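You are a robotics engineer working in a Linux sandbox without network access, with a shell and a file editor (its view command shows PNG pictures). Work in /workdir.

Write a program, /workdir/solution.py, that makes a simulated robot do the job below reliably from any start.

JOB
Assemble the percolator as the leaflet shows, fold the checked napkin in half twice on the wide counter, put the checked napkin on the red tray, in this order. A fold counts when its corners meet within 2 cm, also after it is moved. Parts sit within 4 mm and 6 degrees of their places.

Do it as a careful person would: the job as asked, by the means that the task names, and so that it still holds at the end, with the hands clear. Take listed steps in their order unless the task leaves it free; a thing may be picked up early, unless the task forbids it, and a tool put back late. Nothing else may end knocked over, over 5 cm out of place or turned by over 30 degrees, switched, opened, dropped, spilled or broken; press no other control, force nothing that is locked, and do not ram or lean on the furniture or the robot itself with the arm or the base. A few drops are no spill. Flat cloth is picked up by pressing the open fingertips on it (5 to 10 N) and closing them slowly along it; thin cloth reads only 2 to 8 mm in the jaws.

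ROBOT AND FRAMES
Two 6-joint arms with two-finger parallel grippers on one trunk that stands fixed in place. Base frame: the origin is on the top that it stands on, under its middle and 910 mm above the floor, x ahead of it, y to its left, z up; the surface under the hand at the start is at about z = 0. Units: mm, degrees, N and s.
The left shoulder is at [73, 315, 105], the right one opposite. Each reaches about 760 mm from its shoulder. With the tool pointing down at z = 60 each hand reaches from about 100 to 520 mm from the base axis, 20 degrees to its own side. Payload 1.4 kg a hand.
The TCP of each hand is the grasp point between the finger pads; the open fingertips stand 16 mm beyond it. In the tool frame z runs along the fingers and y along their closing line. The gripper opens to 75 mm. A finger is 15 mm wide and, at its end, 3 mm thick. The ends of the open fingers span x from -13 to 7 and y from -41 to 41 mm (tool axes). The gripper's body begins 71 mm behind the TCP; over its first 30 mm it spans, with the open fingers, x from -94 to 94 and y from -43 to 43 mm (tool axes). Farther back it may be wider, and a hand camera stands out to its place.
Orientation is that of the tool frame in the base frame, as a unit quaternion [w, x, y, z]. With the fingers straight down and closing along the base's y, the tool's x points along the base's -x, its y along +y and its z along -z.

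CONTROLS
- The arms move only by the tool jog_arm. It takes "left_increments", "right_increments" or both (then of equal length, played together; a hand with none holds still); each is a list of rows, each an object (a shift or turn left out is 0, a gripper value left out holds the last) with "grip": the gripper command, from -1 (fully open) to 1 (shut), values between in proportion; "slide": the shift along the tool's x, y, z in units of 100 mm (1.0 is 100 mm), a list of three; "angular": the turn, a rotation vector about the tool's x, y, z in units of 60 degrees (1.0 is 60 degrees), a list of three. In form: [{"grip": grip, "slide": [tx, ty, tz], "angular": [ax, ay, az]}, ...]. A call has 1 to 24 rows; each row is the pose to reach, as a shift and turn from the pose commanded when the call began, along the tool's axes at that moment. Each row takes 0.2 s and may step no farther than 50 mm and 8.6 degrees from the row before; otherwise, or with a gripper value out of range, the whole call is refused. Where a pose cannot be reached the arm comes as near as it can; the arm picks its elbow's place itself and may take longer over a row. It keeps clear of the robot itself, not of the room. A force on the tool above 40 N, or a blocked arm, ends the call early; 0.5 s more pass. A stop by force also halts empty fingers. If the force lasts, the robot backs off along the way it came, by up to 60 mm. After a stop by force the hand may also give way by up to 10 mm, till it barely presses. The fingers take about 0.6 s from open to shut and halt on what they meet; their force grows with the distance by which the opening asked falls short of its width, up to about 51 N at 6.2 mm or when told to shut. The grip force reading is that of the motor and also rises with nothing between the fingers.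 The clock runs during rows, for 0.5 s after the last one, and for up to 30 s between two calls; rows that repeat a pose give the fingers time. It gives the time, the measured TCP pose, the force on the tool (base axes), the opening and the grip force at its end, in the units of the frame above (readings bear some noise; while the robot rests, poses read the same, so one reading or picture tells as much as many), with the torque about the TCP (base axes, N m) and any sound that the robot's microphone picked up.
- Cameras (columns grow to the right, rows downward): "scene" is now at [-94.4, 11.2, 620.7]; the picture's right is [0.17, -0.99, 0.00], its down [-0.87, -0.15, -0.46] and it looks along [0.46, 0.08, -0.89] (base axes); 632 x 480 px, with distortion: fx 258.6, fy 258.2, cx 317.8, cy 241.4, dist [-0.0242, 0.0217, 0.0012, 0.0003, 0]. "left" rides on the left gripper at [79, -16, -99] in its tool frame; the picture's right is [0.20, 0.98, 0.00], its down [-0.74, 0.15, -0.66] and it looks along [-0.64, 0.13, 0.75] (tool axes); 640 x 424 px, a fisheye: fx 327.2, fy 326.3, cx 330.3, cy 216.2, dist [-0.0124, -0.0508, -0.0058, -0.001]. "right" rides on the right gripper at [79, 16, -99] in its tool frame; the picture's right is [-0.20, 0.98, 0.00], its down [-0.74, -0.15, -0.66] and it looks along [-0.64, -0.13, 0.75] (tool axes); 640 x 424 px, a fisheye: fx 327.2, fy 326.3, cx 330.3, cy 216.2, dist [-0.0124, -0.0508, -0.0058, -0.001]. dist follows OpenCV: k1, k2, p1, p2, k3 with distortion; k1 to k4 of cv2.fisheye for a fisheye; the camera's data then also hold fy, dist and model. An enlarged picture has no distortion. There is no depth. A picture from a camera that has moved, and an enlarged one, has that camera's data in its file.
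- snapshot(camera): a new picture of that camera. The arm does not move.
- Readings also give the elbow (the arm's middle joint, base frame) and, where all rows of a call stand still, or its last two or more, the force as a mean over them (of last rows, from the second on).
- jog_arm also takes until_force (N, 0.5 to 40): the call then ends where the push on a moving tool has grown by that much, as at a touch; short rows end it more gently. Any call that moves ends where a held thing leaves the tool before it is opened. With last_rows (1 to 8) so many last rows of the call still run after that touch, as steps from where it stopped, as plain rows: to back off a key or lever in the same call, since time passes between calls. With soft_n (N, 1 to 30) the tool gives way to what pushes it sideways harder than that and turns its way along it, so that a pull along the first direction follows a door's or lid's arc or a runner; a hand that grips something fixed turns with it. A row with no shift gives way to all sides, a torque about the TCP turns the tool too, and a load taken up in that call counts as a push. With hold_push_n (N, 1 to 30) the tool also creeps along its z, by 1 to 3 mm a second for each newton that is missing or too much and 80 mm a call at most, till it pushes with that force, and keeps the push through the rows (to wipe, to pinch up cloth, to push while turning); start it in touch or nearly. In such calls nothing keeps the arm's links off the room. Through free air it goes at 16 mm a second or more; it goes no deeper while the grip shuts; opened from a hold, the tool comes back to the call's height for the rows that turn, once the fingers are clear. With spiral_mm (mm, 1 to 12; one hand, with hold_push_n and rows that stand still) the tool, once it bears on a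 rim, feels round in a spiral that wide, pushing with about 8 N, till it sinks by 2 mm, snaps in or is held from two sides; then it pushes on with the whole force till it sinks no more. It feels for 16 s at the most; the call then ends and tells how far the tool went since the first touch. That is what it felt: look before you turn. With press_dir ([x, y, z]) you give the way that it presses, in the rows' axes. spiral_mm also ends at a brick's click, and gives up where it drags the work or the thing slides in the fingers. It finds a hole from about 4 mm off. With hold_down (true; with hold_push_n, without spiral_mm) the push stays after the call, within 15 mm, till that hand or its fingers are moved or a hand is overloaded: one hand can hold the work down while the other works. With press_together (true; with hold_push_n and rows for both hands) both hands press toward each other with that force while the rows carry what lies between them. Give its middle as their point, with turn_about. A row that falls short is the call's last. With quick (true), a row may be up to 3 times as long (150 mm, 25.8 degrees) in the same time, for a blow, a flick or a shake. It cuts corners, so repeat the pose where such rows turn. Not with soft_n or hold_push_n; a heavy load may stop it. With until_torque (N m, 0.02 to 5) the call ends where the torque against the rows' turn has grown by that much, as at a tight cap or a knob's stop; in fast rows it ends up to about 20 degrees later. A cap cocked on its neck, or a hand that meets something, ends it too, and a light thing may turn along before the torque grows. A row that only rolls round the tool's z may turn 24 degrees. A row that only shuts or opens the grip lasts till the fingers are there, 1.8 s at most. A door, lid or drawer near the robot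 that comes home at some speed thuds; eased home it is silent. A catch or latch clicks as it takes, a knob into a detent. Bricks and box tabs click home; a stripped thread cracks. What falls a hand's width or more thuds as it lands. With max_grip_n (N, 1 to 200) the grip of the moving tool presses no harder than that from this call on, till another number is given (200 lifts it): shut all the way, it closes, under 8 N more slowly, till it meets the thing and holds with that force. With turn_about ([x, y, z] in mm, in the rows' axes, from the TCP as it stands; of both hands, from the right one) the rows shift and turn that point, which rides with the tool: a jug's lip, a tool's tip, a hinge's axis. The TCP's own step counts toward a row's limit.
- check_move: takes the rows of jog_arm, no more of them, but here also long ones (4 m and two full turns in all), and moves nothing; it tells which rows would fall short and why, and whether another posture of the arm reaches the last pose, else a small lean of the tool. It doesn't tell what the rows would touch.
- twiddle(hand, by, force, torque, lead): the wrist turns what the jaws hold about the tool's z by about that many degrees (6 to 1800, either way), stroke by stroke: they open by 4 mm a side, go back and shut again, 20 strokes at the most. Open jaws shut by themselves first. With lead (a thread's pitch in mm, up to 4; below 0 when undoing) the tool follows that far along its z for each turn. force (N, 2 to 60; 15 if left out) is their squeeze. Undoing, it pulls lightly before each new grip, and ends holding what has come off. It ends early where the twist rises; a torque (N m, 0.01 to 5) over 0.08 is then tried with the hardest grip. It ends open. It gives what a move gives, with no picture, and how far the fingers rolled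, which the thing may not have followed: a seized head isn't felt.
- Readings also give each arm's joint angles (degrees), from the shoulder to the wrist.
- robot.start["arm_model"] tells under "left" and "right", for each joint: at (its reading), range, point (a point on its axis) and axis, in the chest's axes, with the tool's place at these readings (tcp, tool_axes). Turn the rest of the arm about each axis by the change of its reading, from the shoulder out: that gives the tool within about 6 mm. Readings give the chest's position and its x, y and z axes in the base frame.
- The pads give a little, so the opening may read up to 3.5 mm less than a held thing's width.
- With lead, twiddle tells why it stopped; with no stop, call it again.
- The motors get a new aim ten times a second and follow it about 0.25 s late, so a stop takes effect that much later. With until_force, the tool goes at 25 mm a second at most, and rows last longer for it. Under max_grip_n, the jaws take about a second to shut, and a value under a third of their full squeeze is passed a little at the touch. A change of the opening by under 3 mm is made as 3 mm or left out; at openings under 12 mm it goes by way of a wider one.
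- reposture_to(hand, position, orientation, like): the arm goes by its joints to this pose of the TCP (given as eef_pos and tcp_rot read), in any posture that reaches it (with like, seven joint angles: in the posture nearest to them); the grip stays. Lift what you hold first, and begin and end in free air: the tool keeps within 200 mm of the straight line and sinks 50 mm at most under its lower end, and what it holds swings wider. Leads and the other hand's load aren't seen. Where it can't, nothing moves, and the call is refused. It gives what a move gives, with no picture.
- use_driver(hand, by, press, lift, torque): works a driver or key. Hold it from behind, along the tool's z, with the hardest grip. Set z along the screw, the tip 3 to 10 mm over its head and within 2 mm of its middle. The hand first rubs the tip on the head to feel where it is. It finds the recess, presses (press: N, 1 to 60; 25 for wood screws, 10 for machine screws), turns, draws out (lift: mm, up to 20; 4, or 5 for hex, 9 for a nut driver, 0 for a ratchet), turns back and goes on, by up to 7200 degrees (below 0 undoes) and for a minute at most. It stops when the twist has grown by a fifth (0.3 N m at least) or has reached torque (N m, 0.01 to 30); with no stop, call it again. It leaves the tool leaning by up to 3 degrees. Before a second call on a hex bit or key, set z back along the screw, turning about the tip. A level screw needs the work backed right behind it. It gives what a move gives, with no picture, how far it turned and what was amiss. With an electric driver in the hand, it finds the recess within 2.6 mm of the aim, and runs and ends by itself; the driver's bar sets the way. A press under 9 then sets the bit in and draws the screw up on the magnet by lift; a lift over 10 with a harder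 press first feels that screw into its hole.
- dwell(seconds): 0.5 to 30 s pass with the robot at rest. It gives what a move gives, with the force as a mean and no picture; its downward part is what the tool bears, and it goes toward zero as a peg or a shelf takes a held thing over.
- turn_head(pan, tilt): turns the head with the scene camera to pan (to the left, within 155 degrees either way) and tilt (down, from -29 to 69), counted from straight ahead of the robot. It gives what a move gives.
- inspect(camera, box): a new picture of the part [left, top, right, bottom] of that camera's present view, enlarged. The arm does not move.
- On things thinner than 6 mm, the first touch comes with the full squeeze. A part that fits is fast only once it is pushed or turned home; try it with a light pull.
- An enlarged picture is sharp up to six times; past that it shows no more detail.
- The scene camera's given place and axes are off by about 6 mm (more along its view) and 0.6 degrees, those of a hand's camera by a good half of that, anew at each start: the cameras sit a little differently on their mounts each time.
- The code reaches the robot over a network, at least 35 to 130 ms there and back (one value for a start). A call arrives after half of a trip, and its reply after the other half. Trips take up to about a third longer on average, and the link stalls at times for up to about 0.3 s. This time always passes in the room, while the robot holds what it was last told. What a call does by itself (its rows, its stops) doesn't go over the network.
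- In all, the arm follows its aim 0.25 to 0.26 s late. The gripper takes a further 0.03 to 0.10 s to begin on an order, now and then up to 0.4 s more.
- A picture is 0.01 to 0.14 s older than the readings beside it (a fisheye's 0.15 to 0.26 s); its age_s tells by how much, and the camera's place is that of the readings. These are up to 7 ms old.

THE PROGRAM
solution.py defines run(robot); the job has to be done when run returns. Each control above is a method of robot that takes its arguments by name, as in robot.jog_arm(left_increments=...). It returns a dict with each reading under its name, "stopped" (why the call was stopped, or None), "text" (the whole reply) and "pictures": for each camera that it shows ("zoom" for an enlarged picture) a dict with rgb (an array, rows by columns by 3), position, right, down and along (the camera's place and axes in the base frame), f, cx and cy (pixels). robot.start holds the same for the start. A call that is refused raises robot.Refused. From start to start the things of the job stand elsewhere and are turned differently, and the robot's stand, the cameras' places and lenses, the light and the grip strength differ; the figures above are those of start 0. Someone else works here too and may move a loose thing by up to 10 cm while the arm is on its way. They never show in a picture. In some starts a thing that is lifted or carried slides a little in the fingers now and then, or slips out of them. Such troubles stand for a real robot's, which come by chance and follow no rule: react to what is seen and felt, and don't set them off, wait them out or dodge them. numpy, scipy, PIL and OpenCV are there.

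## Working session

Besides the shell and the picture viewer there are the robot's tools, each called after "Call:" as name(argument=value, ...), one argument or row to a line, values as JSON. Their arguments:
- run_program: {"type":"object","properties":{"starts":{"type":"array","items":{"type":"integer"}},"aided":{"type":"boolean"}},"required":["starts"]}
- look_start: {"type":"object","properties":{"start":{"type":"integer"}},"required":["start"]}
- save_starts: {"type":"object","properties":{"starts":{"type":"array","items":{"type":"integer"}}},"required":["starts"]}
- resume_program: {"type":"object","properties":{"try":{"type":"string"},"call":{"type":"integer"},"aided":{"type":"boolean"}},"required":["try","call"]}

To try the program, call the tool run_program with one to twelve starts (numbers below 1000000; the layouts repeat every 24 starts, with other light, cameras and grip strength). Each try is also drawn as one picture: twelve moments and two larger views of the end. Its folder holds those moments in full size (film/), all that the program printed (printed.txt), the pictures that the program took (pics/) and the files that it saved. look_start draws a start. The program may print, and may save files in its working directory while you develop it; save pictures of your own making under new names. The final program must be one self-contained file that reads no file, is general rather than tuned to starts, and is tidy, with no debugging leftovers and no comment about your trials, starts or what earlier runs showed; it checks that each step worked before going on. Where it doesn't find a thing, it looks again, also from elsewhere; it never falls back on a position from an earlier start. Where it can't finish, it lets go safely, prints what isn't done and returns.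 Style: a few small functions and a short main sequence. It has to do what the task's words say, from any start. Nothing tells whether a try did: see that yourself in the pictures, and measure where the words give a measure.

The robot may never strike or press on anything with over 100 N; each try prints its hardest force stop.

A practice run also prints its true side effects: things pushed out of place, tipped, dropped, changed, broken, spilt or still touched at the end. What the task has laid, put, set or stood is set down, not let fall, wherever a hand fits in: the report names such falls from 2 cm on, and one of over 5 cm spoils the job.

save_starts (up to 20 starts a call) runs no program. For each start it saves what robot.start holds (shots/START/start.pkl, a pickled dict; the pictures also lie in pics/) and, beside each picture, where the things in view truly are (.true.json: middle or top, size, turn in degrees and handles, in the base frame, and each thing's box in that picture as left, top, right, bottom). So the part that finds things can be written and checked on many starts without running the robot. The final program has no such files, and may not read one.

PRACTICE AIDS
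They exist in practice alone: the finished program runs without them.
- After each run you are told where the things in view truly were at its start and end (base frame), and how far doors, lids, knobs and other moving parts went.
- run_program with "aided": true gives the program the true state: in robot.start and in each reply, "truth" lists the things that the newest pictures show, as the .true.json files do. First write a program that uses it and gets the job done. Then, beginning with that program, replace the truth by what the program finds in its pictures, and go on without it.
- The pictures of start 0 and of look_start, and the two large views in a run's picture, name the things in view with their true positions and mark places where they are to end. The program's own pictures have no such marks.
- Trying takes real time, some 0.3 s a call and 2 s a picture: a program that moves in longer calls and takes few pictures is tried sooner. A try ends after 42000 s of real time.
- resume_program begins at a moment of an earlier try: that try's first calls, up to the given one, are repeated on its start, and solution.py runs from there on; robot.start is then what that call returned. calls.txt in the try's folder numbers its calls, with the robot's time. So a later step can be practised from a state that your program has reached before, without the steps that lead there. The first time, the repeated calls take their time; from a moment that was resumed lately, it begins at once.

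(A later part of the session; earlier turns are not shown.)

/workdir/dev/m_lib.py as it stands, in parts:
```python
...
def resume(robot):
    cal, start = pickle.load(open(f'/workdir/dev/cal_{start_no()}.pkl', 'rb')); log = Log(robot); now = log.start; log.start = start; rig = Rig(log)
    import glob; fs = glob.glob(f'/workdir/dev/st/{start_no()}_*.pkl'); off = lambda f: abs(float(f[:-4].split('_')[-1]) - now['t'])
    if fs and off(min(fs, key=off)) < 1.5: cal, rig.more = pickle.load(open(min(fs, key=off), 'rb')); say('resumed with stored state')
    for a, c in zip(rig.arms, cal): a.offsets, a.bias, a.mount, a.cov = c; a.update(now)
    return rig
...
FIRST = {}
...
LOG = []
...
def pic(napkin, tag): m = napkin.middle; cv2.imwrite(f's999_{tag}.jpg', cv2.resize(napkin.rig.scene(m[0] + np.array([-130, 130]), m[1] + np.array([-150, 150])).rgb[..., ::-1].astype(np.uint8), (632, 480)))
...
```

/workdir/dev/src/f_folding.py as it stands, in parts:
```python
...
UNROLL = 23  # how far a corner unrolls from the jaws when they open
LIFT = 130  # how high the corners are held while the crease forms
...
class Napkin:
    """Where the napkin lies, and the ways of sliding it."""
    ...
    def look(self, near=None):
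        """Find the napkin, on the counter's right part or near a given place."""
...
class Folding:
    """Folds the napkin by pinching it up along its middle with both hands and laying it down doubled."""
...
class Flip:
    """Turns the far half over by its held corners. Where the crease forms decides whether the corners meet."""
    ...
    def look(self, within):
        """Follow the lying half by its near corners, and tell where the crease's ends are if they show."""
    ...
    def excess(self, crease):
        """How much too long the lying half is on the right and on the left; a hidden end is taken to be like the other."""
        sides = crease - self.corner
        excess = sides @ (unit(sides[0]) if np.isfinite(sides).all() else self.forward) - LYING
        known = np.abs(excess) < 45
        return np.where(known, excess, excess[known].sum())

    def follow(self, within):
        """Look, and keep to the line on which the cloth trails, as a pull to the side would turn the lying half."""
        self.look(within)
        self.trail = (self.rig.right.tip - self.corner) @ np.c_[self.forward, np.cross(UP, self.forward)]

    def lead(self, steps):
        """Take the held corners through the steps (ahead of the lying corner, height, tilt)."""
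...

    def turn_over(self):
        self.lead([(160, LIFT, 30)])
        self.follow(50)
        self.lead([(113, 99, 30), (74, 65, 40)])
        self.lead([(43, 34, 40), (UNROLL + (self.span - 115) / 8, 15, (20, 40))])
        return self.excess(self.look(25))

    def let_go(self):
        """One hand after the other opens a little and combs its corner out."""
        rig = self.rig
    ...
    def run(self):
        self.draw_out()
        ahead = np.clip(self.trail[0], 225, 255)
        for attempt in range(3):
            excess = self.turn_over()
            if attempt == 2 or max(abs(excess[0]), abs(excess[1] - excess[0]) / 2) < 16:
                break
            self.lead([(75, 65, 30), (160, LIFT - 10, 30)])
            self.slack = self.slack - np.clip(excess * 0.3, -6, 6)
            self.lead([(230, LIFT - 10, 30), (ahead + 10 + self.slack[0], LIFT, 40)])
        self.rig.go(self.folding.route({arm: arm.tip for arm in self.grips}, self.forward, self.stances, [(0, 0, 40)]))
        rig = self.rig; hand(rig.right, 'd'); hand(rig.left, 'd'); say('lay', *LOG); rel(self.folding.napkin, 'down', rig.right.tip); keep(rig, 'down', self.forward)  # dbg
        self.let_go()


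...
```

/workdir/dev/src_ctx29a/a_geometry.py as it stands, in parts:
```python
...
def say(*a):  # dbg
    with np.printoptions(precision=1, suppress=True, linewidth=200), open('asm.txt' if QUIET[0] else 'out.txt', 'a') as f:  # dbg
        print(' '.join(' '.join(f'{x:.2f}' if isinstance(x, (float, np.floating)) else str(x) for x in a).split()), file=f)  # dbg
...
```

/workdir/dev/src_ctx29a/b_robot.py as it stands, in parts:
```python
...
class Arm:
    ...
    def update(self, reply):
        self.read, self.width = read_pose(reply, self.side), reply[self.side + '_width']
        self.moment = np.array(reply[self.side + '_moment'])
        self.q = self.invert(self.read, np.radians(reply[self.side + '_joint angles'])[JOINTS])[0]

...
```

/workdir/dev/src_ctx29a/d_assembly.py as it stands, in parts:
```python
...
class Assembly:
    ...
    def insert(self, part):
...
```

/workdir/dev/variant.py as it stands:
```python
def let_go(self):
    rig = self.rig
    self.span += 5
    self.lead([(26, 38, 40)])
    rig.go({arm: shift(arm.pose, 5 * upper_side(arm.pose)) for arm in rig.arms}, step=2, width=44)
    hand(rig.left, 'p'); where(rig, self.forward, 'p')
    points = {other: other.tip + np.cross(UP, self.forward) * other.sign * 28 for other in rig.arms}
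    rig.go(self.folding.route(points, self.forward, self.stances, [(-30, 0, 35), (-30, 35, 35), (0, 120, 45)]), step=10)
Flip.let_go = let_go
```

```bash
cd /workdir && cat dev/src/g_delivery.py dev/src/z_main.py
```

```text
# ---------------------------------------------------------------- the way to the tray

HALF = 90  # half the side of the twice folded napkin
TOW = 108  # from its middle to where it is towed
POSES = np.stack(np.meshgrid(np.arange(100, 500, 10), np.arange(-300, 300, 10), np.arange(-30, 140, 6), indexing='ij'), -1)
STEPS = lattice(*[(-1, 0, 1)] * 3).astype(int)


def tightness(room):
    return 1 + (np.maximum(25 - room, 0) / 8) ** 2


def towed(poses, goal, share):
    """Where the napkin gets to from these poses (x, y, heading) on that share of a straight tow by its closed corner."""
    diagonal = np.exp(1j * np.radians(poses[..., 2] + 45))
    grip = poses[..., 0] + 1j * poses[..., 1] + TOW * diagonal
    way = np.exp(1j * np.angle(complex(*goal[:2]) - grip))
    length = share * (np.abs(complex(*goal[:2]) - grip) + TOW)
    skew = np.angle(diagonal / way)
    turn = 2 * np.arctan(np.tan(skew / 2) * np.exp(-length / 145)) - skew
    middle = grip + way * length - TOW * diagonal * np.exp(1j * turn)
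    return np.stack([middle.real, middle.imag, poses[..., 2] + np.degrees(turn)], -1)


def tow_cost(poses, tray, posts, base):
    """How bad it is to tow the napkin from these poses on to the tray."""
    path = np.array([towed(poses, tray[:3, 3], share) for share in np.linspace(0, 1, 10)])
    change, cramped = path[-1] - poses, 0
    for angle in np.radians([poses[..., 2] + 30, poses[..., 2] + 60]):
        finger = poses * FLAT + 115 * np.stack([np.cos(angle), np.sin(angle), 0 * angle], -1)
        cramped += np.maximum(185 - norm(finger - base), 0) + np.maximum(22 - off_tray(tray, finger), 0)
    effort = np.mean(tightness(oblong_room(path, (HALF, HALF), posts) + 10), 0)
    return effort * norm(change * FLAT) / 5 + (change[..., 2] / 8) ** 2 + (change[..., 2] / 18) ** 4 + 5 * cramped


def plan_lane(pose, tray, posts, base):
    """The poses (x, y, heading) through which the napkin slides to where it is best towed on to the tray."""
    square = lattice(*[np.linspace(-TRAY_HALF, TRAY_HALF, 9)] * 2, [0])
    rim = [(p, -10, 0) for p in apply(tray, square[np.abs(square).max(1) == TRAY_HALF])]
    costs, stop = tightness(oblong_room(POSES, (HALF, HALF), posts + rim)), tow_cost(POSES, tray, posts, base)
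    to_go, lengths = stop, 0.5 * norm(STEPS)
    for _ in range(90):
        to_go = np.minimum(stop, costs + grey_erosion(to_go, structure=-lengths.reshape(3, 3, 3), mode='nearest'))
    index, path = np.unravel_index(norm(POSES - pose).argmin(), stop.shape), [pose]
    while to_go[index] < stop[index] - 4 * (len(path) == 1):
        options = np.clip(index + STEPS, 0, np.array(stop.shape) - 1)
        index = tuple(options[np.argmin(to_go[tuple(options.T)] + lengths)])
        path.append(POSES[index])
    return uniform_filter1d(np.array(path + path[-1:] * 2, float), 5, axis=0, mode='nearest') if path[1:] else []


class Delivery:
    """Takes the folded napkin to the tray. It stays lying all the way, as its layers would slip if it hung."""

    def __init__(self, napkin):
        self.rig, self.napkin = napkin.rig, napkin
        self.heading, self.tray = 0, None  # the way that the second crease faces

    def follow(self, path):
        """Find the napkin after a move through these poses, and which of its sides is the second crease."""
        poses = np.array([self.pose, *path])[::-1]
        self.napkin.look(poses[0] * FLAT)
        distances = norm(poses * FLAT - self.napkin.middle)
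        expected = poses[np.argmax(distances < distances.min() + 30), 2]
        self.heading = expected + (heading(self.napkin.forward) - expected + 45) % 90 - 45

    @property
    def pose(self):
        return at_height(self.napkin.middle, self.heading)

    @property
    def tip(self):
        """The place of the closed corner, which stands about 10 mm high."""
        shown, eye = outermost(self.napkin.rim, towards(self.heading + 45)), self.rig.lens.eye
        return shown + (eye - shown) * FLAT * 10 / eye[2]

    def motions(self, poses):
        """The motions that take the napkin from where it lies to these poses (x, y, heading)."""
        return [motion(self.napkin.middle, change * FLAT, change[2]) for change in poses - self.pose]

    def stage(self):
        """Slide the napkin round the pot, till it lies before the tray."""
        rig, napkin = self.rig, self.napkin
        posts = napkin.barriers
        for _ in range(10):
            pose = self.pose
            path = plan_lane(pose, self.tray, posts, rig.left.base)
            if len(path) < 5:
                return
            arm = rig.right if pose[1] < -120 else rig.left
            reach = np.maximum(norm((path - pose) * FLAT) / 170, (path[:, 1] + 170) / 100 * (arm is rig.right))
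            path = path[np.maximum.accumulate(reach) < 1]
            say('lane', pose.round(), path[-1].round(), oblong_room(path, (HALF, HALF), posts).min())  # dbg
            napkin.slide(arm, napkin.middle, self.motions(path))
            self.follow(path)
        raise Trouble('the napkin does not get to the tray')

    def tow(self):
        """Squeeze the tip of the closed corner, where all layers hang together, and draw the napkin over the tray's rim."""
        rig, napkin, arm, way = self.rig, self.napkin, self.rig.left, towards(self.heading + 45)
        tip = at_height(self.tip, TRAY_FLOOR * (off_tray(self.tray, self.tip) < 0))
        path = [towed(self.pose, self.tray[:3, 3], share) for share in np.linspace(0.1, 1, 10)]
        motions = self.motions(path)
        keep(rig)  # dbg
        napkin.approach(arm, tip - way * 13, heading(way) + np.array([0, 180]), [shift(M, UP * 30) for M in motions[::3]], 54, 3)
        close(arm, 'g')  # dbg
        with suppress(Trouble):
            rows = [jog_row(np.eye(4), width) for width in range(52, 12, -4)]
            rig.jog({arm: rows}, hold_push_n=1, press_dir=downward(arm))
        rig.jaws(arm, 0, 0, 0)
        say('squeezed', arm.width); close(arm, 'g')  # dbg
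        if arm.width < 1:
            raise Trouble('the fingers catch no cloth')
        held = arm.pose
        rig.go({arm: shift(held, UP * 40)}, step=10)
        rig.go({arm: [arm.raised(M @ held, 32) for M in motions]}, step=8)
        rig.go({arm: arm.raised(motions[-1] @ held, TRAY_FLOOR + 8)}, step=8)
        close(arm, 'g')  # dbg
        rig.jaws(arm, 20, 40, 54)
        rig.rise(arm, 200)
        self.follow(path)

    def tidy(self):
        """Slide the napkin clear of the tray's rim."""
        napkin = self.napkin
        for _ in range(3):
            say('tidy', off_tray(self.tray, napkin.rim).max())  # dbg
            if off_tray(self.tray, napkin.rim).max() < -9:
                return
            goal = at_height(self.tray[:3, 3], self.heading + (heading(self.tray[:3, 0]) - self.heading + 45) % 90 - 45)
            path = np.linspace(self.pose, goal, 6)[1:]
            napkin.slide(self.rig.left, at_height(napkin.middle, TRAY_FLOOR), self.motions(path))
            self.follow(path)

    def run(self):
        napkin = self.napkin
        napkin.survey(napkin.middle)
        self.follow([])
        pic(napkin, 'z'); keep(self.rig)  # dbg
        self.tray = find_tray(self.rig.scene((110, 620), (90, 640), (0, 20)))
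        if off_tray(self.tray, self.tip) > -35 and off_tray(self.tray, napkin.middle) > 0:
            self.stage()
        if off_tray(self.tray, napkin.middle) > -60:
            self.tow()
        self.tidy()
        pic(napkin, 'y')  # dbg
        if napkin.folds < 2 or off_tray(self.tray, napkin.rim).max() > 0:
            raise Trouble('the napkin does not lie folded on the tray')


# ---------------------------------------------------------------- the job

def run(robot):
    rig = Rig(robot)
    rig = resume(robot) if robot.start['t'] > 1 else Rig(Log(robot))  # dbg
    assembly, napkin = Assembly(rig), Napkin(rig)
    folding, delivery = Folding(napkin), Delivery(napkin)
    steps = [('assemble the percolator', assembly.run),
             ('fold the napkin', lambda: attempt(folding.fold, 1, tries=4)),
             ('fold it again', lambda: attempt(folding.fold, 2, tries=4)),
             ('put it on the tray', lambda: attempt(delivery.run, tries=5))]
    steps = steps[robot.start['t'] > 1:]  # dbg
    try:
        while steps:
            steps[0][1]()
            steps.pop(0)
    except Trouble as trouble:
        QUIET[0] = 0; say('FAILED', trouble, *LOG)  # dbg
        print(f'Stopping, as {trouble}. Not done: {", ".join(name for name, _ in steps)}.')
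        for way_out in (assembly.put_back, rig.withdraw, rig.park):
            with suppress(Trouble):
                way_out()
```

```bash
cd /workdir && python3 tb.py 177; cat tb.py; for s in 182 184; do tail -12 runs/177_start$s/out.txt | cut -c1-400; done
```

```text
177:180 g 12 | x-4 y0 nr1 nl1 t1 a29 b9 dN-9 in6 span125 sk28 cl55 e0-6 e16 
177:181 g 15 | x-2 y2 nr1 nl1 t1 a26 b14 dN-4 in11 span111 sk17 cl55 e013 e116 
177:182 g 24 | x-19 y6 nr1 nl1 t1 a39 b10 dN-19 in6 span117 sk30 cl53 e04 e19 ear
177:183 g 19 | x-8 y-2 nr1 nl1 t1 a26 b7 dN-4 in9 span127 sk9 cl55 e03 e1-6 ear
177:184 g 23 | x-16 y2 nr1 nl1 t1 a39 b13 dN-17 in6 span132 sk44 cl53 e04 e16 
177:185 g 14 | x4 y-4 nr1 nl1 t1 a24 b6 dN-3 in5 span124 sk14 cl53 e02 e1-5 
177:186 g 16 | x-2 y-11 nr1 nl2 t1 a21 b5 dN0 in7 span128 sk8 cl56 e0-6 e13 
177:187 g 12 | x3 y-2 nr1 nl1 t1 a24 b6 dN-3 in6 span118 sk13 cl56 e08 e1-1 
177:188 g 15 | x0 y-4 nr1 nl1 t1 a25 b4 dN-1 in6 span136 sk6 cl58 e02 e1-1 
177:189 g 13 | x4 y-2 nr1 nl1 t1 a22 b10 dN0 in10 span121 sk19 cl55 e0-2 e1-11 
177:190 g 14 | x-4 y-1 nr1 nl1 t1 a24 b3 dN-3 in5 span128 sk7 cl54 e01 e1-3 ear
177:191 g 11 | x2 y-2 nr1 nl1 t1 a26 b7 dN-5 in4 span127 sk15 cl55 e06 e11 
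x -3.5±7.1 y -1.5±3.9
import sys,re; a=sys.argv[1]; sys.argv=['x',a]; sys.path.insert(0,'.')
from reg5 import *
for r in R:
    L=open('runs/'+r['n'].replace(':','_start')+'/out.txt').read().split('\n'); i=[k for k,l in enumerate(L) if l.startswith('down')][-1]
    g=[max(map(int,re.search(r'gaps ([\d ]+)',l)[1].split())) for l in L[i:] if l.startswith('look') and 'gaps' in l]
    print(r['n'],'g',*g[:1],*g[1:][-1:],'| x%.0f y%.0f'%(r['x'],r['y']),'nr%d nl%d t%d'%(r['nr'],r['nl'],r['tries']),*['%s%d'%(k,r[k]) for k in 'a b dN in span sk cl e0 e1'.split()],'ear'*(r['tool'][1][2]>4))
print('x %.1f±%.1f y %.1f±%.1f'%tuple(f([r[k] for r in R]) for k in 'xy' for f in (np.mean,np.std)))
arr 300 -247 -2 12 > 295 -250 0 19
touch right 1.31
scrape r [7,-2,(-18,11,-1),(-18,22,-2)] 2.20 53 in6 [[-8,-3,9],[-6,-3,11]]
touch left -0.07
scrape l [2,7,(-37,7,5),(-60,41,-11)] 2.20 43
held [[38,22,27],[37,21,24],[337,-10,0],[343,-5,1]] [36 25 19] [ 37 135 13] # 216
span 99+0.9 114 115+0.6 117+1.2
lay +0@275:233,30 -0@274:161,21 -0@255:39,10=4,9
down [[179,-4,23],[178,-4,21],[209,-19,0],[216,-12,0]] [174 -3 15] # 237
p [-37,8,23] [-38,8,21] [-6,-7] N [0,0]
p [-22,2,3] [-22,2,10] [-6,-7] N [0,0]
look [ 353. -276.] -11 [178. 166.] gaps 18 22 7 9 20 24 [[9,4],[-5,-7],[-13,-1],[9,4]] z 28 # 246
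arr 297 -230 -1 18 > 295 -240 0 18
touch right 0.07
scrape r [8,-1,(-19,11,0),(-16,21,-1)] 2.10 53 in6 [[-5,-4,8],[-7,-3,-3]]
touch left 2.05
scrape l [4,5,(-36,4,4),(-62,35,-11)] 1.60 40
held [[38,17,27],[39,12,37],[336,-3,0],[340,0,1]] [37 21 20] [ 45 133 21] # 190
span 105 129 130+0.3 132+1.2
lay +2@269:245,44 +3@270:157,26 +3@253:39,13=4,6
down [[185,-23,20],[189,-27,29],[215,-39,0],[219,-36,1]] [180 -23 15] # 211
p [-35,12,19] [-31,8,28] [-4,-2] N [0,0]
p [-23,2,3] [-11,0,2] [-3,-3] N [0,1]
look [ 345. -276.] -6 [179. 169.] gaps 21 23 12 4 9 11 [[13,5],[-6,-4],[-9,-1],[2,0]] z 25 # 220
```

```bash
cd /workdir && cat dev/m_lib.py; cat dev/m_k40.py; cat dev/build.py
```

```text
def nap(rig):
    t = [t for t in rig.robot.truth if t['name'] == 'checked napkin']
    return (np.array(t[0]['own_corners']), {k: v for k, v in t[0].items() if k not in ('name', 'own_corners', 'box')}) if t else (None, None)
def start_no(): return int(os.getcwd().split('start')[-1].split('_')[0])
def variant(): return start_no() // 24
def shot(rig, tag, full=False):
    v = rig.scene((110, 600), (-460, 60)); C, t = nap(rig)
    if tag != 'x': cv2.imwrite(f's{rig.robot.n:03d}_{tag}.jpg', cv2.resize(v.rgb[..., ::-1].astype(np.uint8), (632, 480)))
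    if C is not None and tag == 'look': say(tag, str(C.astype(int).tolist()).replace(' ', ''), norm(C - np.roll(C, -1, 0)).round(), norm(C[:2] - C[2:]).round(), 'z', t['top_z'], '#', rig.robot.n)
    return v
def hand(arm, tag):
    cv2.imwrite(f's{arm.rig.robot.n:03d}_{tag}.jpg', arm.look().rgb[..., ::-1].astype(np.uint8))
def keep(rig, *more):
    pickle.dump(([(a.offsets, a.bias, a.mount, a.cov) for a in rig.arms], dict(rig.robot.start)), open(f'/workdir/dev/cal_{start_no()}.pkl', 'wb'))
    if more: pickle.dump(more[1:], open(f'/workdir/dev/{more[0]}_{start_no()}.pkl', 'wb'))
    pickle.dump(([(a.offsets, a.bias, a.mount, a.cov) for a in rig.arms], more), open(f'/workdir/dev/st/{start_no()}_{rig.robot.t:.1f}.pkl', 'wb'))
def resume(robot):
    cal, start = pickle.load(open(f'/workdir/dev/cal_{start_no()}.pkl', 'rb')); log = Log(robot); now = log.start; log.start = start; rig = Rig(log)
    import glob; fs = glob.glob(f'/workdir/dev/st/{start_no()}_*.pkl'); off = lambda f: abs(float(f[:-4].split('_')[-1]) - now['t'])
    if fs and off(min(fs, key=off)) < 1.5: cal, rig.more = pickle.load(open(min(fs, key=off), 'rb')); say('resumed with stored state')
    for a, c in zip(rig.arms, cal): a.offsets, a.bias, a.mount, a.cov = c; a.update(now)
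    return rig
def close(arm, tag):
    v = arm.look(apply(arm.pose, lattice((-30, 50), (-60, 60), (-10, 20)))); cv2.imwrite(f's{arm.rig.robot.n:03d}_{tag}.jpg', cv2.resize(v.rgb[..., ::-1].astype(np.uint8), (632, 480)))
def run_no(): return int(os.path.basename(os.getcwd().split('_start')[0]))
def report(N):
    C, t = nap(N.rig)
    if C is None: say('look', N.middle[:2].round(), N.sides.round(), '#', N.rig.robot.n); return
    D = norm(C[:, None] - C); f = N.forward; rel = (C - C.mean(0)) @ np.c_[f, np.cross(UP, f)]
    say('look', N.middle[:2].round(), round(heading(f)), N.sides.round(), 'gaps', *[round(d) for d in D[np.triu_indices(4, 1)] if d < 200], str(rel.round().astype(int).tolist()).replace(' ', '') if D.max() < 200 else str(np.round((C[np.argsort(C[:, 2])[::-1]][[0]] * 0 + C[[2, 3] if D[1, 2] < 200 else [1, 3]] - C[[1, 0] if D[1, 2] < 200 else [0, 2]]) @ np.c_[f, np.cross(UP, f)]).astype(int).tolist()).replace(' ', '') * int(np.sort(D[0])[1] < 200), 'z', round(t['top_z']), '#', N.rig.robot.n)
    return C
def setup(robot):
    global LID
    rig = Rig(Log(robot)); warm_up(rig); napkin = Napkin(rig); napkin.look()
    LID, keepit = POT, LID; napkin.posts = obstacles(rig); LID = keepit
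    return rig, napkin
def quiet(f, *a):
    QUIET[0] = 1
    try: return f(*a)
    finally: QUIET[0] = 0
def tent(N):
    rig = N.rig; [hand(a, 't') for a in rig.arms]; C = nap(rig)[0]
    if C is None or N.C is None: return
    second = N.sides[1] < 250; pairs = [(rig.right, 3, 2), (rig.right, 0, 1)] if second else [(rig.right, 1, 2), (rig.left, 0, 3)]
    say('tent', *[f'{norm(C[j] - a.tip):.0f}-{norm(C[i] - a.tip):.0f}' for a, i, j in pairs], 'z', *[round(a.tip[2]) for a in rig.arms], '#', rig.robot.n)
def laid(N):
    rig = N.rig; close(rig.right, 'q'); C = nap(rig)[0]
    if C is not None and N.sides[1] < 250: say('laid', C.mean(0)[:2].round(), str((C - C.mean(0))[:, :2].round().astype(int).tolist()).replace(' ', ''), *[a.tip.round() for a in rig.arms])
def hung(N):
    rig = N.rig
    if N.sides[1] > 250: return
    hand(rig.right, 'h'); C = nap(rig)[0]
    if C is not None: say('hung', str((C - rig.right.tip).round().astype(int).tolist()).replace(' ', ''), round(rig.left.tip[2]))
def posts(rig):
    global LID
    if start_no() in (3, 29, 42): return obstacles(rig)
    LID, keepit = POT, LID; p = obstacles(rig); LID = keepit; return p

def rel(N, tag, *pts):
    rig = N.rig; C = nap(rig)[0]
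    if C is None or N.C is None: return
    f = N.forward; M = np.c_[-f, np.cross(UP, f), UP]
    say(tag, str(((C[[0, 3, 1, 2]] - N.C[0]) @ M).round().astype(int).tolist()).replace(' ', ''), *[((p - N.corners[2]) @ M).round().astype(int) for p in pts], '#', rig.robot.n)
FIRST = {}
def lengths(N, lying, f):
    rig = N.rig; m = np.mean(list(lying.values()), 0) + f * 85; v = rig.scene(m[0] + np.array([-130, 130]), m[1] + np.array([-150, 150]))
    cv2.imwrite(f's{rig.robot.n:03d}_l.jpg', cv2.resize(v.rgb[..., ::-1].astype(np.uint8), (632, 480)))
    N.rim = silhouette(layers(v, plane(m - 150, m + 150, 1, 1))); left = np.cross(UP, f)
    say('len', *[round((N.edge(m + left * a.sign * 50, f) - p) @ f) for a, p in lying.items()], round((N.edge(m, f) - N.edge(m, -f)) @ f))
LOG = []

def ints(v): return str(np.round(v).astype(int).tolist()).replace(' ', '')
def mapped(N): return nap(N.rig)[0] + FIRST['map']
def in_tool(N):
    FIRST['tool'] = apply(inv(N.rig.right.pose), mapped(N)[[0, 3]]); return FIRST['tool']
def track(N, p):
    rig = N.rig
    for arm in rig.arms:
        v = arm.look(); im = np.ascontiguousarray(v.rgb[..., ::-1].astype(np.uint8))
        cv2.circle(im, tuple(int(u) for u in v.pixels(p)), 4, (0, 0, 255), -1)
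        cv2.imwrite(f's{rig.robot.n:03d}_{arm.side[0].upper()}.jpg', im)
    if rig.robot.truth:
        C = mapped(N); say('trk', ints(rig.right.tip), 'D', ints(apply(inv(rig.right.pose), C[0])), 'N', ints(C[2][:2]), 'err', ints((p - C[2])[:2]))
def lengths(N, p):
    rig = N.rig; f = N.forward; left = np.cross(UP, f); m = p + f * 85 + left * 80; v = rig.scene(m[0] + np.array([-130, 130]), m[1] + np.array([-150, 150]))
    cv2.imwrite(f's{rig.robot.n:03d}_l.jpg', cv2.resize(v.rgb[..., ::-1].astype(np.uint8), (632, 480)))
    rim = silhouette(layers(v, plane(m - 150, m + 150, 1, 1)), 0.1) - p
    say('len', *[round(max(rim[np.abs(rim @ left - y) < 22] @ f, default=0)) for y in (22, 80, 140)])

def warp(F, v, crease, ex):
    f = F.forward; l = np.cross(UP, f); N = F.corner; u = np.arange(230, -30, -1.); w = np.arange(215, -45, -1.); arm = F.rig.right
    im = np.ascontiguousarray(np.nan_to_num(v.top_down(N + u[:, None, None] * f + w[None, :, None] * l + UP * 2))[..., ::-1].astype(np.uint8))
    for p in (N, *[c for c in crease if np.isfinite(c).all()]): cv2.circle(im, (int(215 - (p - N) @ l), int(230 - (p - N) @ f)), 3, (0, 0, 255), -1)
    t = f'{heading(f) - heading(F.folding.napkin.forward):+.0f}@{N[0]:.0f}:{(arm.tip - N) @ f:.0f},{(arm.tip - N) @ l:.0f}' + (f'={ex[0]:.0f},{ex[1]:.0f}' if arm.tip[2] < 40 else ''); cv2.putText(im, t, (2, 250), 0, .55, (255, 255, 255), 1)
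    LOG.append(t)
    cv2.imwrite(f's{F.rig.robot.n:03d}_{"R" if arm.tip[2] < 40 else "L"}.jpg', im)
def pic(napkin, tag): m = napkin.middle; cv2.imwrite(f's999_{tag}.jpg', cv2.resize(napkin.rig.scene(m[0] + np.array([-130, 130]), m[1] + np.array([-150, 150])).rgb[..., ::-1].astype(np.uint8), (632, 480)))
def where(rig, f, tag, arm=None):
    if len(tag) == 1: hand(arm or rig.right, tag)
    else: rig.right.look()
    C = nap(rig)[0]
    if C is None: return
    M = np.c_[-f, np.cross(UP, f), UP]; R = (C[[0, 3, 1]] - C[2]) @ M; FIRST.setdefault('N', C[2])
    say(' ', tag, ints(R[0]), ints(R[1]), ints(R[2, :2]), 'N', ints(((C[2] - FIRST['N']) @ M)[:2]))
def gathered(N, stage):
    rig = N.rig; f = N.forward; [hand(a, 'u') for a in rig.arms[:1]]; C = nap(rig)[0]
    if C is None or N.C is None: return
    if stage == 0: FIRST['g'] = []
    FIRST['g'].append((C, [a.tip for a in rig.arms], [np.degrees(np.arcsin(a.pose[2, 1] * np.sign(a.pose[:3, 1] @ f))) for a in rig.arms]))
    if stage == 2:
        G = FIRST['g']; C0, t0, _ = G[0]; l = np.cross(UP, f)
        for k, a in enumerate(rig.arms):
            ids = sorted(np.argsort(-a.sign * (C0 @ l))[:2], key=lambda i: C0[i] @ f); mid = N.corners[[0, 3] if k == 0 else [1, 2]].mean(0)
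            say('gath', a.side[0], f'e{(t0[k] - mid) @ f:.1f} t{G[0][2][k]:.1f}', *[f'{(C[ids[0]] - C0[ids[0]]) @ f:.0f},{(t[k] - t0[k]) @ f:.0f},{(C[ids[1]] - C0[ids[1]]) @ f:.0f}/{(t[k] - t0[k]) @ l * a.sign:.0f}' for C, t, s in G[1:]], 'asym', round((C[ids] - C0[ids]).sum(0) @ f - 2 * (a.tip - mid) @ f))
def hang_log(rig, tag):
    hand(rig.left, tag); C = nap(rig)[0]
    if C is None: return
    l = unit((rig.left.tip - rig.right.tip) * FLAT)
    LOG.append(f'{tag}{norm(rig.left.tip - rig.right.tip):.0f}:' + ','.join(f'{(C[i] - a.tip) @ l:.0f}' for i, a in ((0, rig.left), (3, rig.left), (1, rig.right), (2, rig.right))))


def run(robot):
    global LID
    if robot.start['t'] > 1: rig = resume(robot); napkin = Napkin(rig)
    else: rig, napkin = setup(robot)
    LID = POT
    rig.on_cloth = True; F = Folding(napkin)
    try:
        attempt(F.fold, 1, tries=3); attempt(F.fold, 2, tries=1); pic(napkin, 'z')
        keep(rig)
    except Trouble as t: say('FAILED', t)
import sys,glob,re
final='--final' in sys.argv; extra=[a for a in sys.argv[1:] if a.endswith('.py')]
files=sorted(glob.glob('/workdir/dev/src/[a-y]_*.py'))+([] if final else ['/workdir/dev/m_lib.py'])+(extra or ['/workdir/dev/src/z_main.py'])
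s=''.join(open(f).read() for f in files)
if final: s=''.join(l for l in s.splitlines(True) if not l.rstrip().endswith('# dbg'))
open('/workdir/solution.py','w').write(s); compile(s,'solution.py','exec'); print(len(s.splitlines()),'lines')

import dis,builtins,types
g={}; exec(compile(s,'solution.py','exec'),g)
def walk(c):
    for i in dis.get_instructions(c):
        if i.opname=='LOAD_GLOBAL' and i.argval not in g and not hasattr(builtins,i.argval): print('UNDEFINED',i.argval,c.co_name); globals()['bad']=1
    for k in c.co_consts:
        if isinstance(k,types.CodeType): walk(k)
bad=0; walk(compile(s,'solution.py','exec')); sys.exit(bad)
```

```bash
cd /workdir && for n in 174 175 176; do python3 tb.py $n; done 2>&1 | cut -c1-100; grep -h "^look.*gaps.* z" runs/177_start*/out.txt | awk 'NF>16{print $(NF-2)}' | tr '\n' ' '; grep -h "^lay" runs/177_start*/out.txt
```

```text
174:156 g 11 | x0 y-2 nr1 nl1 t1 a28 b5 dN-11 in4 span119 sk34 cl52 e02 e1-2 ear
174:157 g 20 | x-6 y-9 nr1 nl1 t1 a25 b-7 dN-14 in4 span121 sk16 cl46 e014 e112 ear
174:158 g 11 | x-2 y1 nr1 nl1 t1 a28 b4 dN-15 in4 span122 sk30 cl57 e04 e112 ear
174:159 g 19 | x-8 y-0 nr1 nl1 t1 a34 b12 dN-21 in4 span147 sk25 cl58 e0-2 e110 
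174:160 g 13 | x4 y-4 nr1 nl1 t1 a21 b10 dN-13 in4 span129 sk31 cl57 e03 e1-5 
174:161 g 21 | x10 y6 nr1 nl2 t1 a19 b10 dN-3 in4 span144 sk10 cl56 e0-1 e1-1 ear
174:162 g 16 | x-10 y-2 nr1 nl4 t1 a15 b5 dN-2 in4 span119 sk30 cl54 e0-14 e1-19 ear
174:163 g 18 | x-1 y-8 nr1 nl1 t1 a17 b5 dN-5 in4 span119 sk18 cl55 e0-4 e1-15 ear
174:164 g 19 | x0 y4 nr2 nl1 t2 a23 b7 dN0 in4 span117 sk38 cl51 e0-7 e1-17 
174:165 g 15 | x2 y8 nr1 nl1 t1 a20 b9 dN-4 in4 span130 sk14 cl54 e00 e1-4 ear
174:167 g 24 | x11 y-14 nr1 nl1 t1 a14 b5 dN-2 in4 span108 sk20 cl55 e0-11 e1-15 
x 0.1±6.4 y -2.0±6.3
175:145 g 18 | x8 y-6 nr1 nl1 t1 a13 b9 dN-1 in6 span111 sk38 cl53 e0-7 e1-25 ear
175:146 g 19 | x4 y1 nr1 nl5 t1 a12 b-1 dN-2 in5 span110 sk-61 cl51 e0-8 e1-8 ear
175:147 g 24 | x14 y6 nr1 nl2 t1 a18 b12 dN-1 in5 span141 sk12 cl54 e0-2 e1-12 ear
175:148 g 20 | x12 y6 nr1 nl1 t1 a30 b11 dN-18 in8 span150 sk31 cl54 e04 e10 ear
175:149 g 19 | x8 y2 nr1 nl1 t1 a15 b12 dN-2 in6 span114 sk18 cl54 e0-9 e1-10 ear
175:150 g 12 | x2 y1 nr1 nl3 t1 a17 b14 dN-4 in7 span112 sk32 cl53 e0-5 e1-12 ear
175:151 g 15 | x8 y-1 nr1 nl2 t1 a22 b10 dN-4 in3 span148 sk9 cl55 e00 e12 
175:152 g 13 | x6 y2 nr1 nl2 t1 a19 b15 dN-14 in7 span122 sk44 cl55 e00 e1-9 
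175:153 g 21 | x-7 y-10 nr1 nl2 t1 a25 b4 dN-17 in3 span107 sk35 cl54 e02 e13 ear
175:154 g 19 | x-8 y10 nr1 nl1 t1 a25 b17 dN-15 in9 span135 sk25 cl55 e03 e13 ear
175:155 g 19 | x0 y10 nr1 nl1 t1 a21 b12 dN-4 in5 span133 sk24 cl52 e03 e12 ear
x 4.4±6.7 y 1.9±5.9
176:168 g 26 | x-12 y-18 nr1 nl1 t1 a19 b10 dN-2 in10 span109 sk35 cl52 e0-3 e1-12 ear
176:169 g 17 | x8 y0 nr1 nl1 t1 a19 b5 dN-1 in5 span129 sk20 cl55 e0-4 e1-14 
176:170 g 16 | x-5 y10 nr1 nl2 t1 a25 b11 dN-10 in6 span126 sk23 cl56 e01 e12 ear
176:171 g 18 | x8 y2 nr1 nl2 t1 a22 b6 dN-3 in6 span139 sk10 cl56 e00 e1-7 ear
176:172 g 23 | x1 y-14 nr2 nl1 t1 a24 b8 dN-7 in10 span102 sk35 cl48 e0-12 e1-19 ear
176:173 g 20 | x12 y-0 nr1 nl1 t1 a19 b5 dN3 in6 span139 sk15 cl56 e0-5 e1-11 
176:174 g 22 | x10 y10 nr1 nl2 t1 a15 b23 dN4 in8 span121 sk3 cl56 e0-10 e1-9 ear
176:175 g 14 | x2 y8 nr1 nl2 t1 a23 b10 dN-1 in4 span146 sk9 cl54 e03 e1-4 ear
176:176 g 19 | x9 y1 nr1 nl1 t1 a20 b14 dN0 in7 span112 sk26 cl56 e03 e15 
176:177 g 14 | x4 y-2 nr1 nl3 t1 a17 b6 dN-1 in4 span116 sk11 cl55 e0-4 e1-12 ear
176:178 g 12 | x0 y-6 nr1 nl1 t1 a23 b13 dN-5 in8 span121 sk18 cl53 e02 e15 
176:179 g 12 | x-2 y-3 nr1 nl1 t1 a31 b8 dN-15 in6 span133 sk27 cl55 e010 e19 
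x 3.0±6.6 y -1.0±8.5
26 30 28 23 25 32 22 30 20 26 21 32 lay +2@275:237,28 +3@279:155,13 +3@270:29,9=-6,6
lay -1@287:225,17 -1@287:159,8 -1@283:26,14=13,16
lay +0@275:233,30 -0@274:161,21 -0@255:39,10=4,9
lay -2@284:230,9 +0@289:155,-2 +0@285:26,7=3,-6
lay +2@269:245,44 +3@270:157,26 +3@253:39,13=4,6
lay -1@288:230,14 +0@290:159,6 +0@287:24,6=2,-5
lay +1@287:233,8 +3@291:156,-2 +3@291:21,5=-6,3
lay -2@278:232,13 -1@281:156,4 -1@278:24,6=8,-1
lay +3@276:231,6 +4@277:160,0 +4@276:25,4=2,-1
lay +1@277:239,19 +6@285:154,-3 +6@285:22,10=-2,-11
lay +1@276:225,7 +4@281:156,-2 +4@278:24,3=1,-3
lay -6@270:237,15 -5@272:160,5 -5@267:26,7=6,1
```

```bash
cd /workdir && grep -l "rig.more" dev/m_k*.py; ls -t dev/m_k*.py | head -5; cat dev/m_k39.py 2>/dev/null | head -30; sed -n '214,218p' runs/177_start182/calls.txt | cut -c1-150; sed -n '188,192p' runs/177_start184/calls.txt | cut -c1-150; ls dev/st | grep -E "^(182|184)_"
```

```text
dev/m_k28.py
dev/m_k39.py
dev/m_k42.py
dev/m_k41.py
dev/m_k40.py
dev/m_k39.py
dev/m_k38.py
def run(robot):
    exec(open('/workdir/dev/variant.py').read(), globals())
    rig = resume(robot); napkin = Napkin(rig); napkin.corners, napkin.C, napkin.posts, first, g = rig.more[1:] if hasattr(rig, 'more') else pickle.load(open(f'/workdir/dev/held_{start_no()}.pkl', 'rb')); FIRST.update(first)
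    rig.on_cloth = True; F = Folding(napkin)
    def pic(tag): m = napkin.middle; cv2.imwrite(f's999_{tag}.jpg', cv2.resize(rig.scene(m[0] + np.array([-130, 130]), m[1] + np.array([-150, 150])).rgb[..., ::-1].astype(np.uint8), (632, 480)))
    try: Flip(F, dict(zip(rig.arms[::-1], g))).run(); napkin.look(); pic('z')
    except Trouble as t: say('FAILED', t, *LOG)
214 291.8 s snapshot
215 291.9 s inspect
216 293.3 s jog_arm
217 300.2 s jog_arm
218 301.1 s jog_arm
188 248.0 s snapshot
189 248.1 s inspect
190 249.5 s jog_arm
191 256.5 s jog_arm
192 257.2 s jog_arm
182_226.2.pkl
182_293.3.pkl
182_324.1.pkl
182_343.1.pkl
182_82.3.pkl
184_186.0.pkl
184_249.5.pkl
184_279.0.pkl
184_297.2.pkl
184_57.2.pkl
```

```bash
cd /workdir && cp -r dev/src dev/src_ctx30a && python3 - <<'E'
import sys; sys.path.insert(0,'dev'); from ed import sub
sub('f_folding.py','''    def turn_over(self):
        self.lead([(160, LIFT, 30)])
        self.follow(50)
        self.lead([(113, 99, 30), (74, 65, 40)])
        self.lead([(43, 34, 40), (UNROLL + (self.span - 115) / 8, 15, (20, 40))])
        return self.excess(self.look(25))
''','''    def turn_over(self):
        """Bring the corners together. Tell the excess, and how far a flap that is too short has dragged the lying half."""
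        end = UNROLL + (self.span - 115) / 8
        self.lead([(160, LIFT, 30)])
        self.follow(50)
        self.lead([(113, 99, 30), (74, 65, 40)])
        self.lead([(43, 34, 40), (end, 15, (20, 40))])
        return self.excess(self.look(35)), (self.rig.right.tip - self.corner) @ self.forward - end
''','''            excess = self.turn_over()
            if attempt == 2 or max(abs(excess[0]), abs(excess[1] - excess[0]) / 2) < 16:
''','''            excess, dragged = self.turn_over()
            if attempt == 2 or max(abs(excess[0]), abs(excess[1] - excess[0]) / 2) < 16 and dragged < 10:
''','''np.clip(excess * 0.3, -6, 6)''','''np.clip((excess + dragged) * 0.3, -6, 6)''')
E
cat > dev/m_k43.py <<'E'
def run(robot):
    rig = resume(robot); napkin = Napkin(rig); napkin.corners, napkin.C, napkin.posts, first, g = rig.more[1:]; FIRST.update(first)
    rig.on_cloth = True; F = Folding(napkin)
    try: Flip(F, dict(zip(rig.arms[::-1], g)), 6).run(); napkin.look(); pic(napkin, 'z')
    except Trouble as t: say('FAILED', t, *LOG)
E
python3 dev/build.py dev/m_k43.py
```

```text
1842 lines
```

Call:
resume_program(
  try="177_start182",
  call=216,
  aided=true,
)

```text
start 182: the program ran to its end; ended at 401 s after 59 calls; force stops 0; side effects: none; picture: runs/178_start182/film.png
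truly, at the start (base frame, mm): percolator middle [438.0, 12.0, 58.0], turned 94.0 degrees; pump stem middle [498.0, 330.0, 56.0], turned 14.0 degrees; coil spring middle [449.0, 260.0, 12.0], turned 14.0 degrees; coffee strainer middle [374.0, 305.0, 22.0], turned 14.0 degrees; spreader disc middle [406.0, 177.0, 10.0], turned 14.0 degrees; percolator lid middle [524.0, 215.0, 24.0], turned 14.0 degrees; checked napkin middle [421.0, -301.0, 0.0], its own corners [[258.0, -111.0, 1.0], [235.0, -453.0, 1.0], [575.0, -483.0, 1.0], [599.0, -141.0, 1.0]], 100% lying open; wide counter top [400.0, -30.0, 0.0], turned -90.0 degrees; red tray top [454.0, 257.0, 4.0], turned 14.0 degrees; red tray middle [454.0, 257.0, 6.0], turned 14.0 degrees; microwave door middle [481.0, -593.0, 144.0], turned to 0.0 degrees (shut 0.0, open 100.0); microwave time dial middle [236.0, -568.0, 149.0], turned to 0.0 degrees (shut 0.0, open 330.0); microwave stop button middle [258.0, -577.0, 47.0], slid to -0.0 (shut 0.0, open 2.0); microwave start button middle [214.0, -577.0, 47.0], slid to -0.0 (shut 0.0, open 2.0); splint basket middle [630.0, 580.0, 43.0], turned -180.0 degrees; percolator leaflet middle [737.0, -13.0, 133.0], turned -90.0 degrees
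truly, at the end (base frame, mm): percolator middle [438.0, 12.0, 58.0], turned 94.0 degrees; pump stem middle [498.0, 330.0, 56.0], turned 14.0 degrees; coil spring middle [449.0, 260.0, 12.0], turned 14.0 degrees; coffee strainer middle [374.0, 305.0, 22.0], turned 14.0 degrees; spreader disc middle [406.0, 177.0, 10.0], turned 14.0 degrees; percolator lid middle [524.0, 215.0, 24.0], turned 14.0 degrees; checked napkin middle [352.0, -277.0, 4.0], its own corners [[272.0, -342.0, 4.0], [265.0, -348.0, 1.0], [259.0, -342.0, 1.0], [272.0, -341.0, 12.0]], 27% lying open; wide counter top [400.0, -30.0, 0.0], turned -90.0 degrees; red tray top [454.0, 257.0, 4.0], turned 14.0 degrees; microwave time dial middle [236.0, -568.0, 149.0], turned to 0.0 degrees (shut 0.0, open 330.0); microwave door middle [481.0, -593.0, 144.0], turned to 0.0 degrees (shut 0.0, open 100.0); red tray middle [454.0, 257.0, 6.0], turned 14.0 degrees; microwave stop button middle [258.0, -577.0, 47.0], slid to -0.0 (shut 0.0, open 2.0); microwave start button middle [214.0, -577.0, 47.0], slid to -0.0 (shut 0.0, open 2.0)
truly, parts that move: microwave door turns from 0 (shut) to 100 (open) degrees: 0 at the start, 0 to 0 on the way, 0 at the end; microwave time dial turns from 0 (shut) to 330 (open) degrees: 0 at the start, 0 to 0 on the way, 0 at the end; microwave stop button slides from 0 (shut) to 2 (open) mm: -0 at the start, -0 to -0 on the way, -0 at the end; microwave start button slides from 0 (shut) to 2 (open) mm: -0 at the start, -0 to -0 on the way, -0 at the end; toaster cancel button slides from 0 (shut) to 2 (open) mm: -0 at the start, -0 to -0 on the way, -0 at the end; microwave turntable turns from 0 (shut) to 90 (open) degrees: 0 at the start, 0 to 0 on the way, 0 at the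 end; toaster browning dial turns from 0 (shut) to 250 (open) degrees: 100 at the start, 100 to 100 on the way, 100 at the end; toaster lever slides from 0 (shut) to 76 (open) mm: -0 at the start, -0 to -0 on the way, -0 at the end
```

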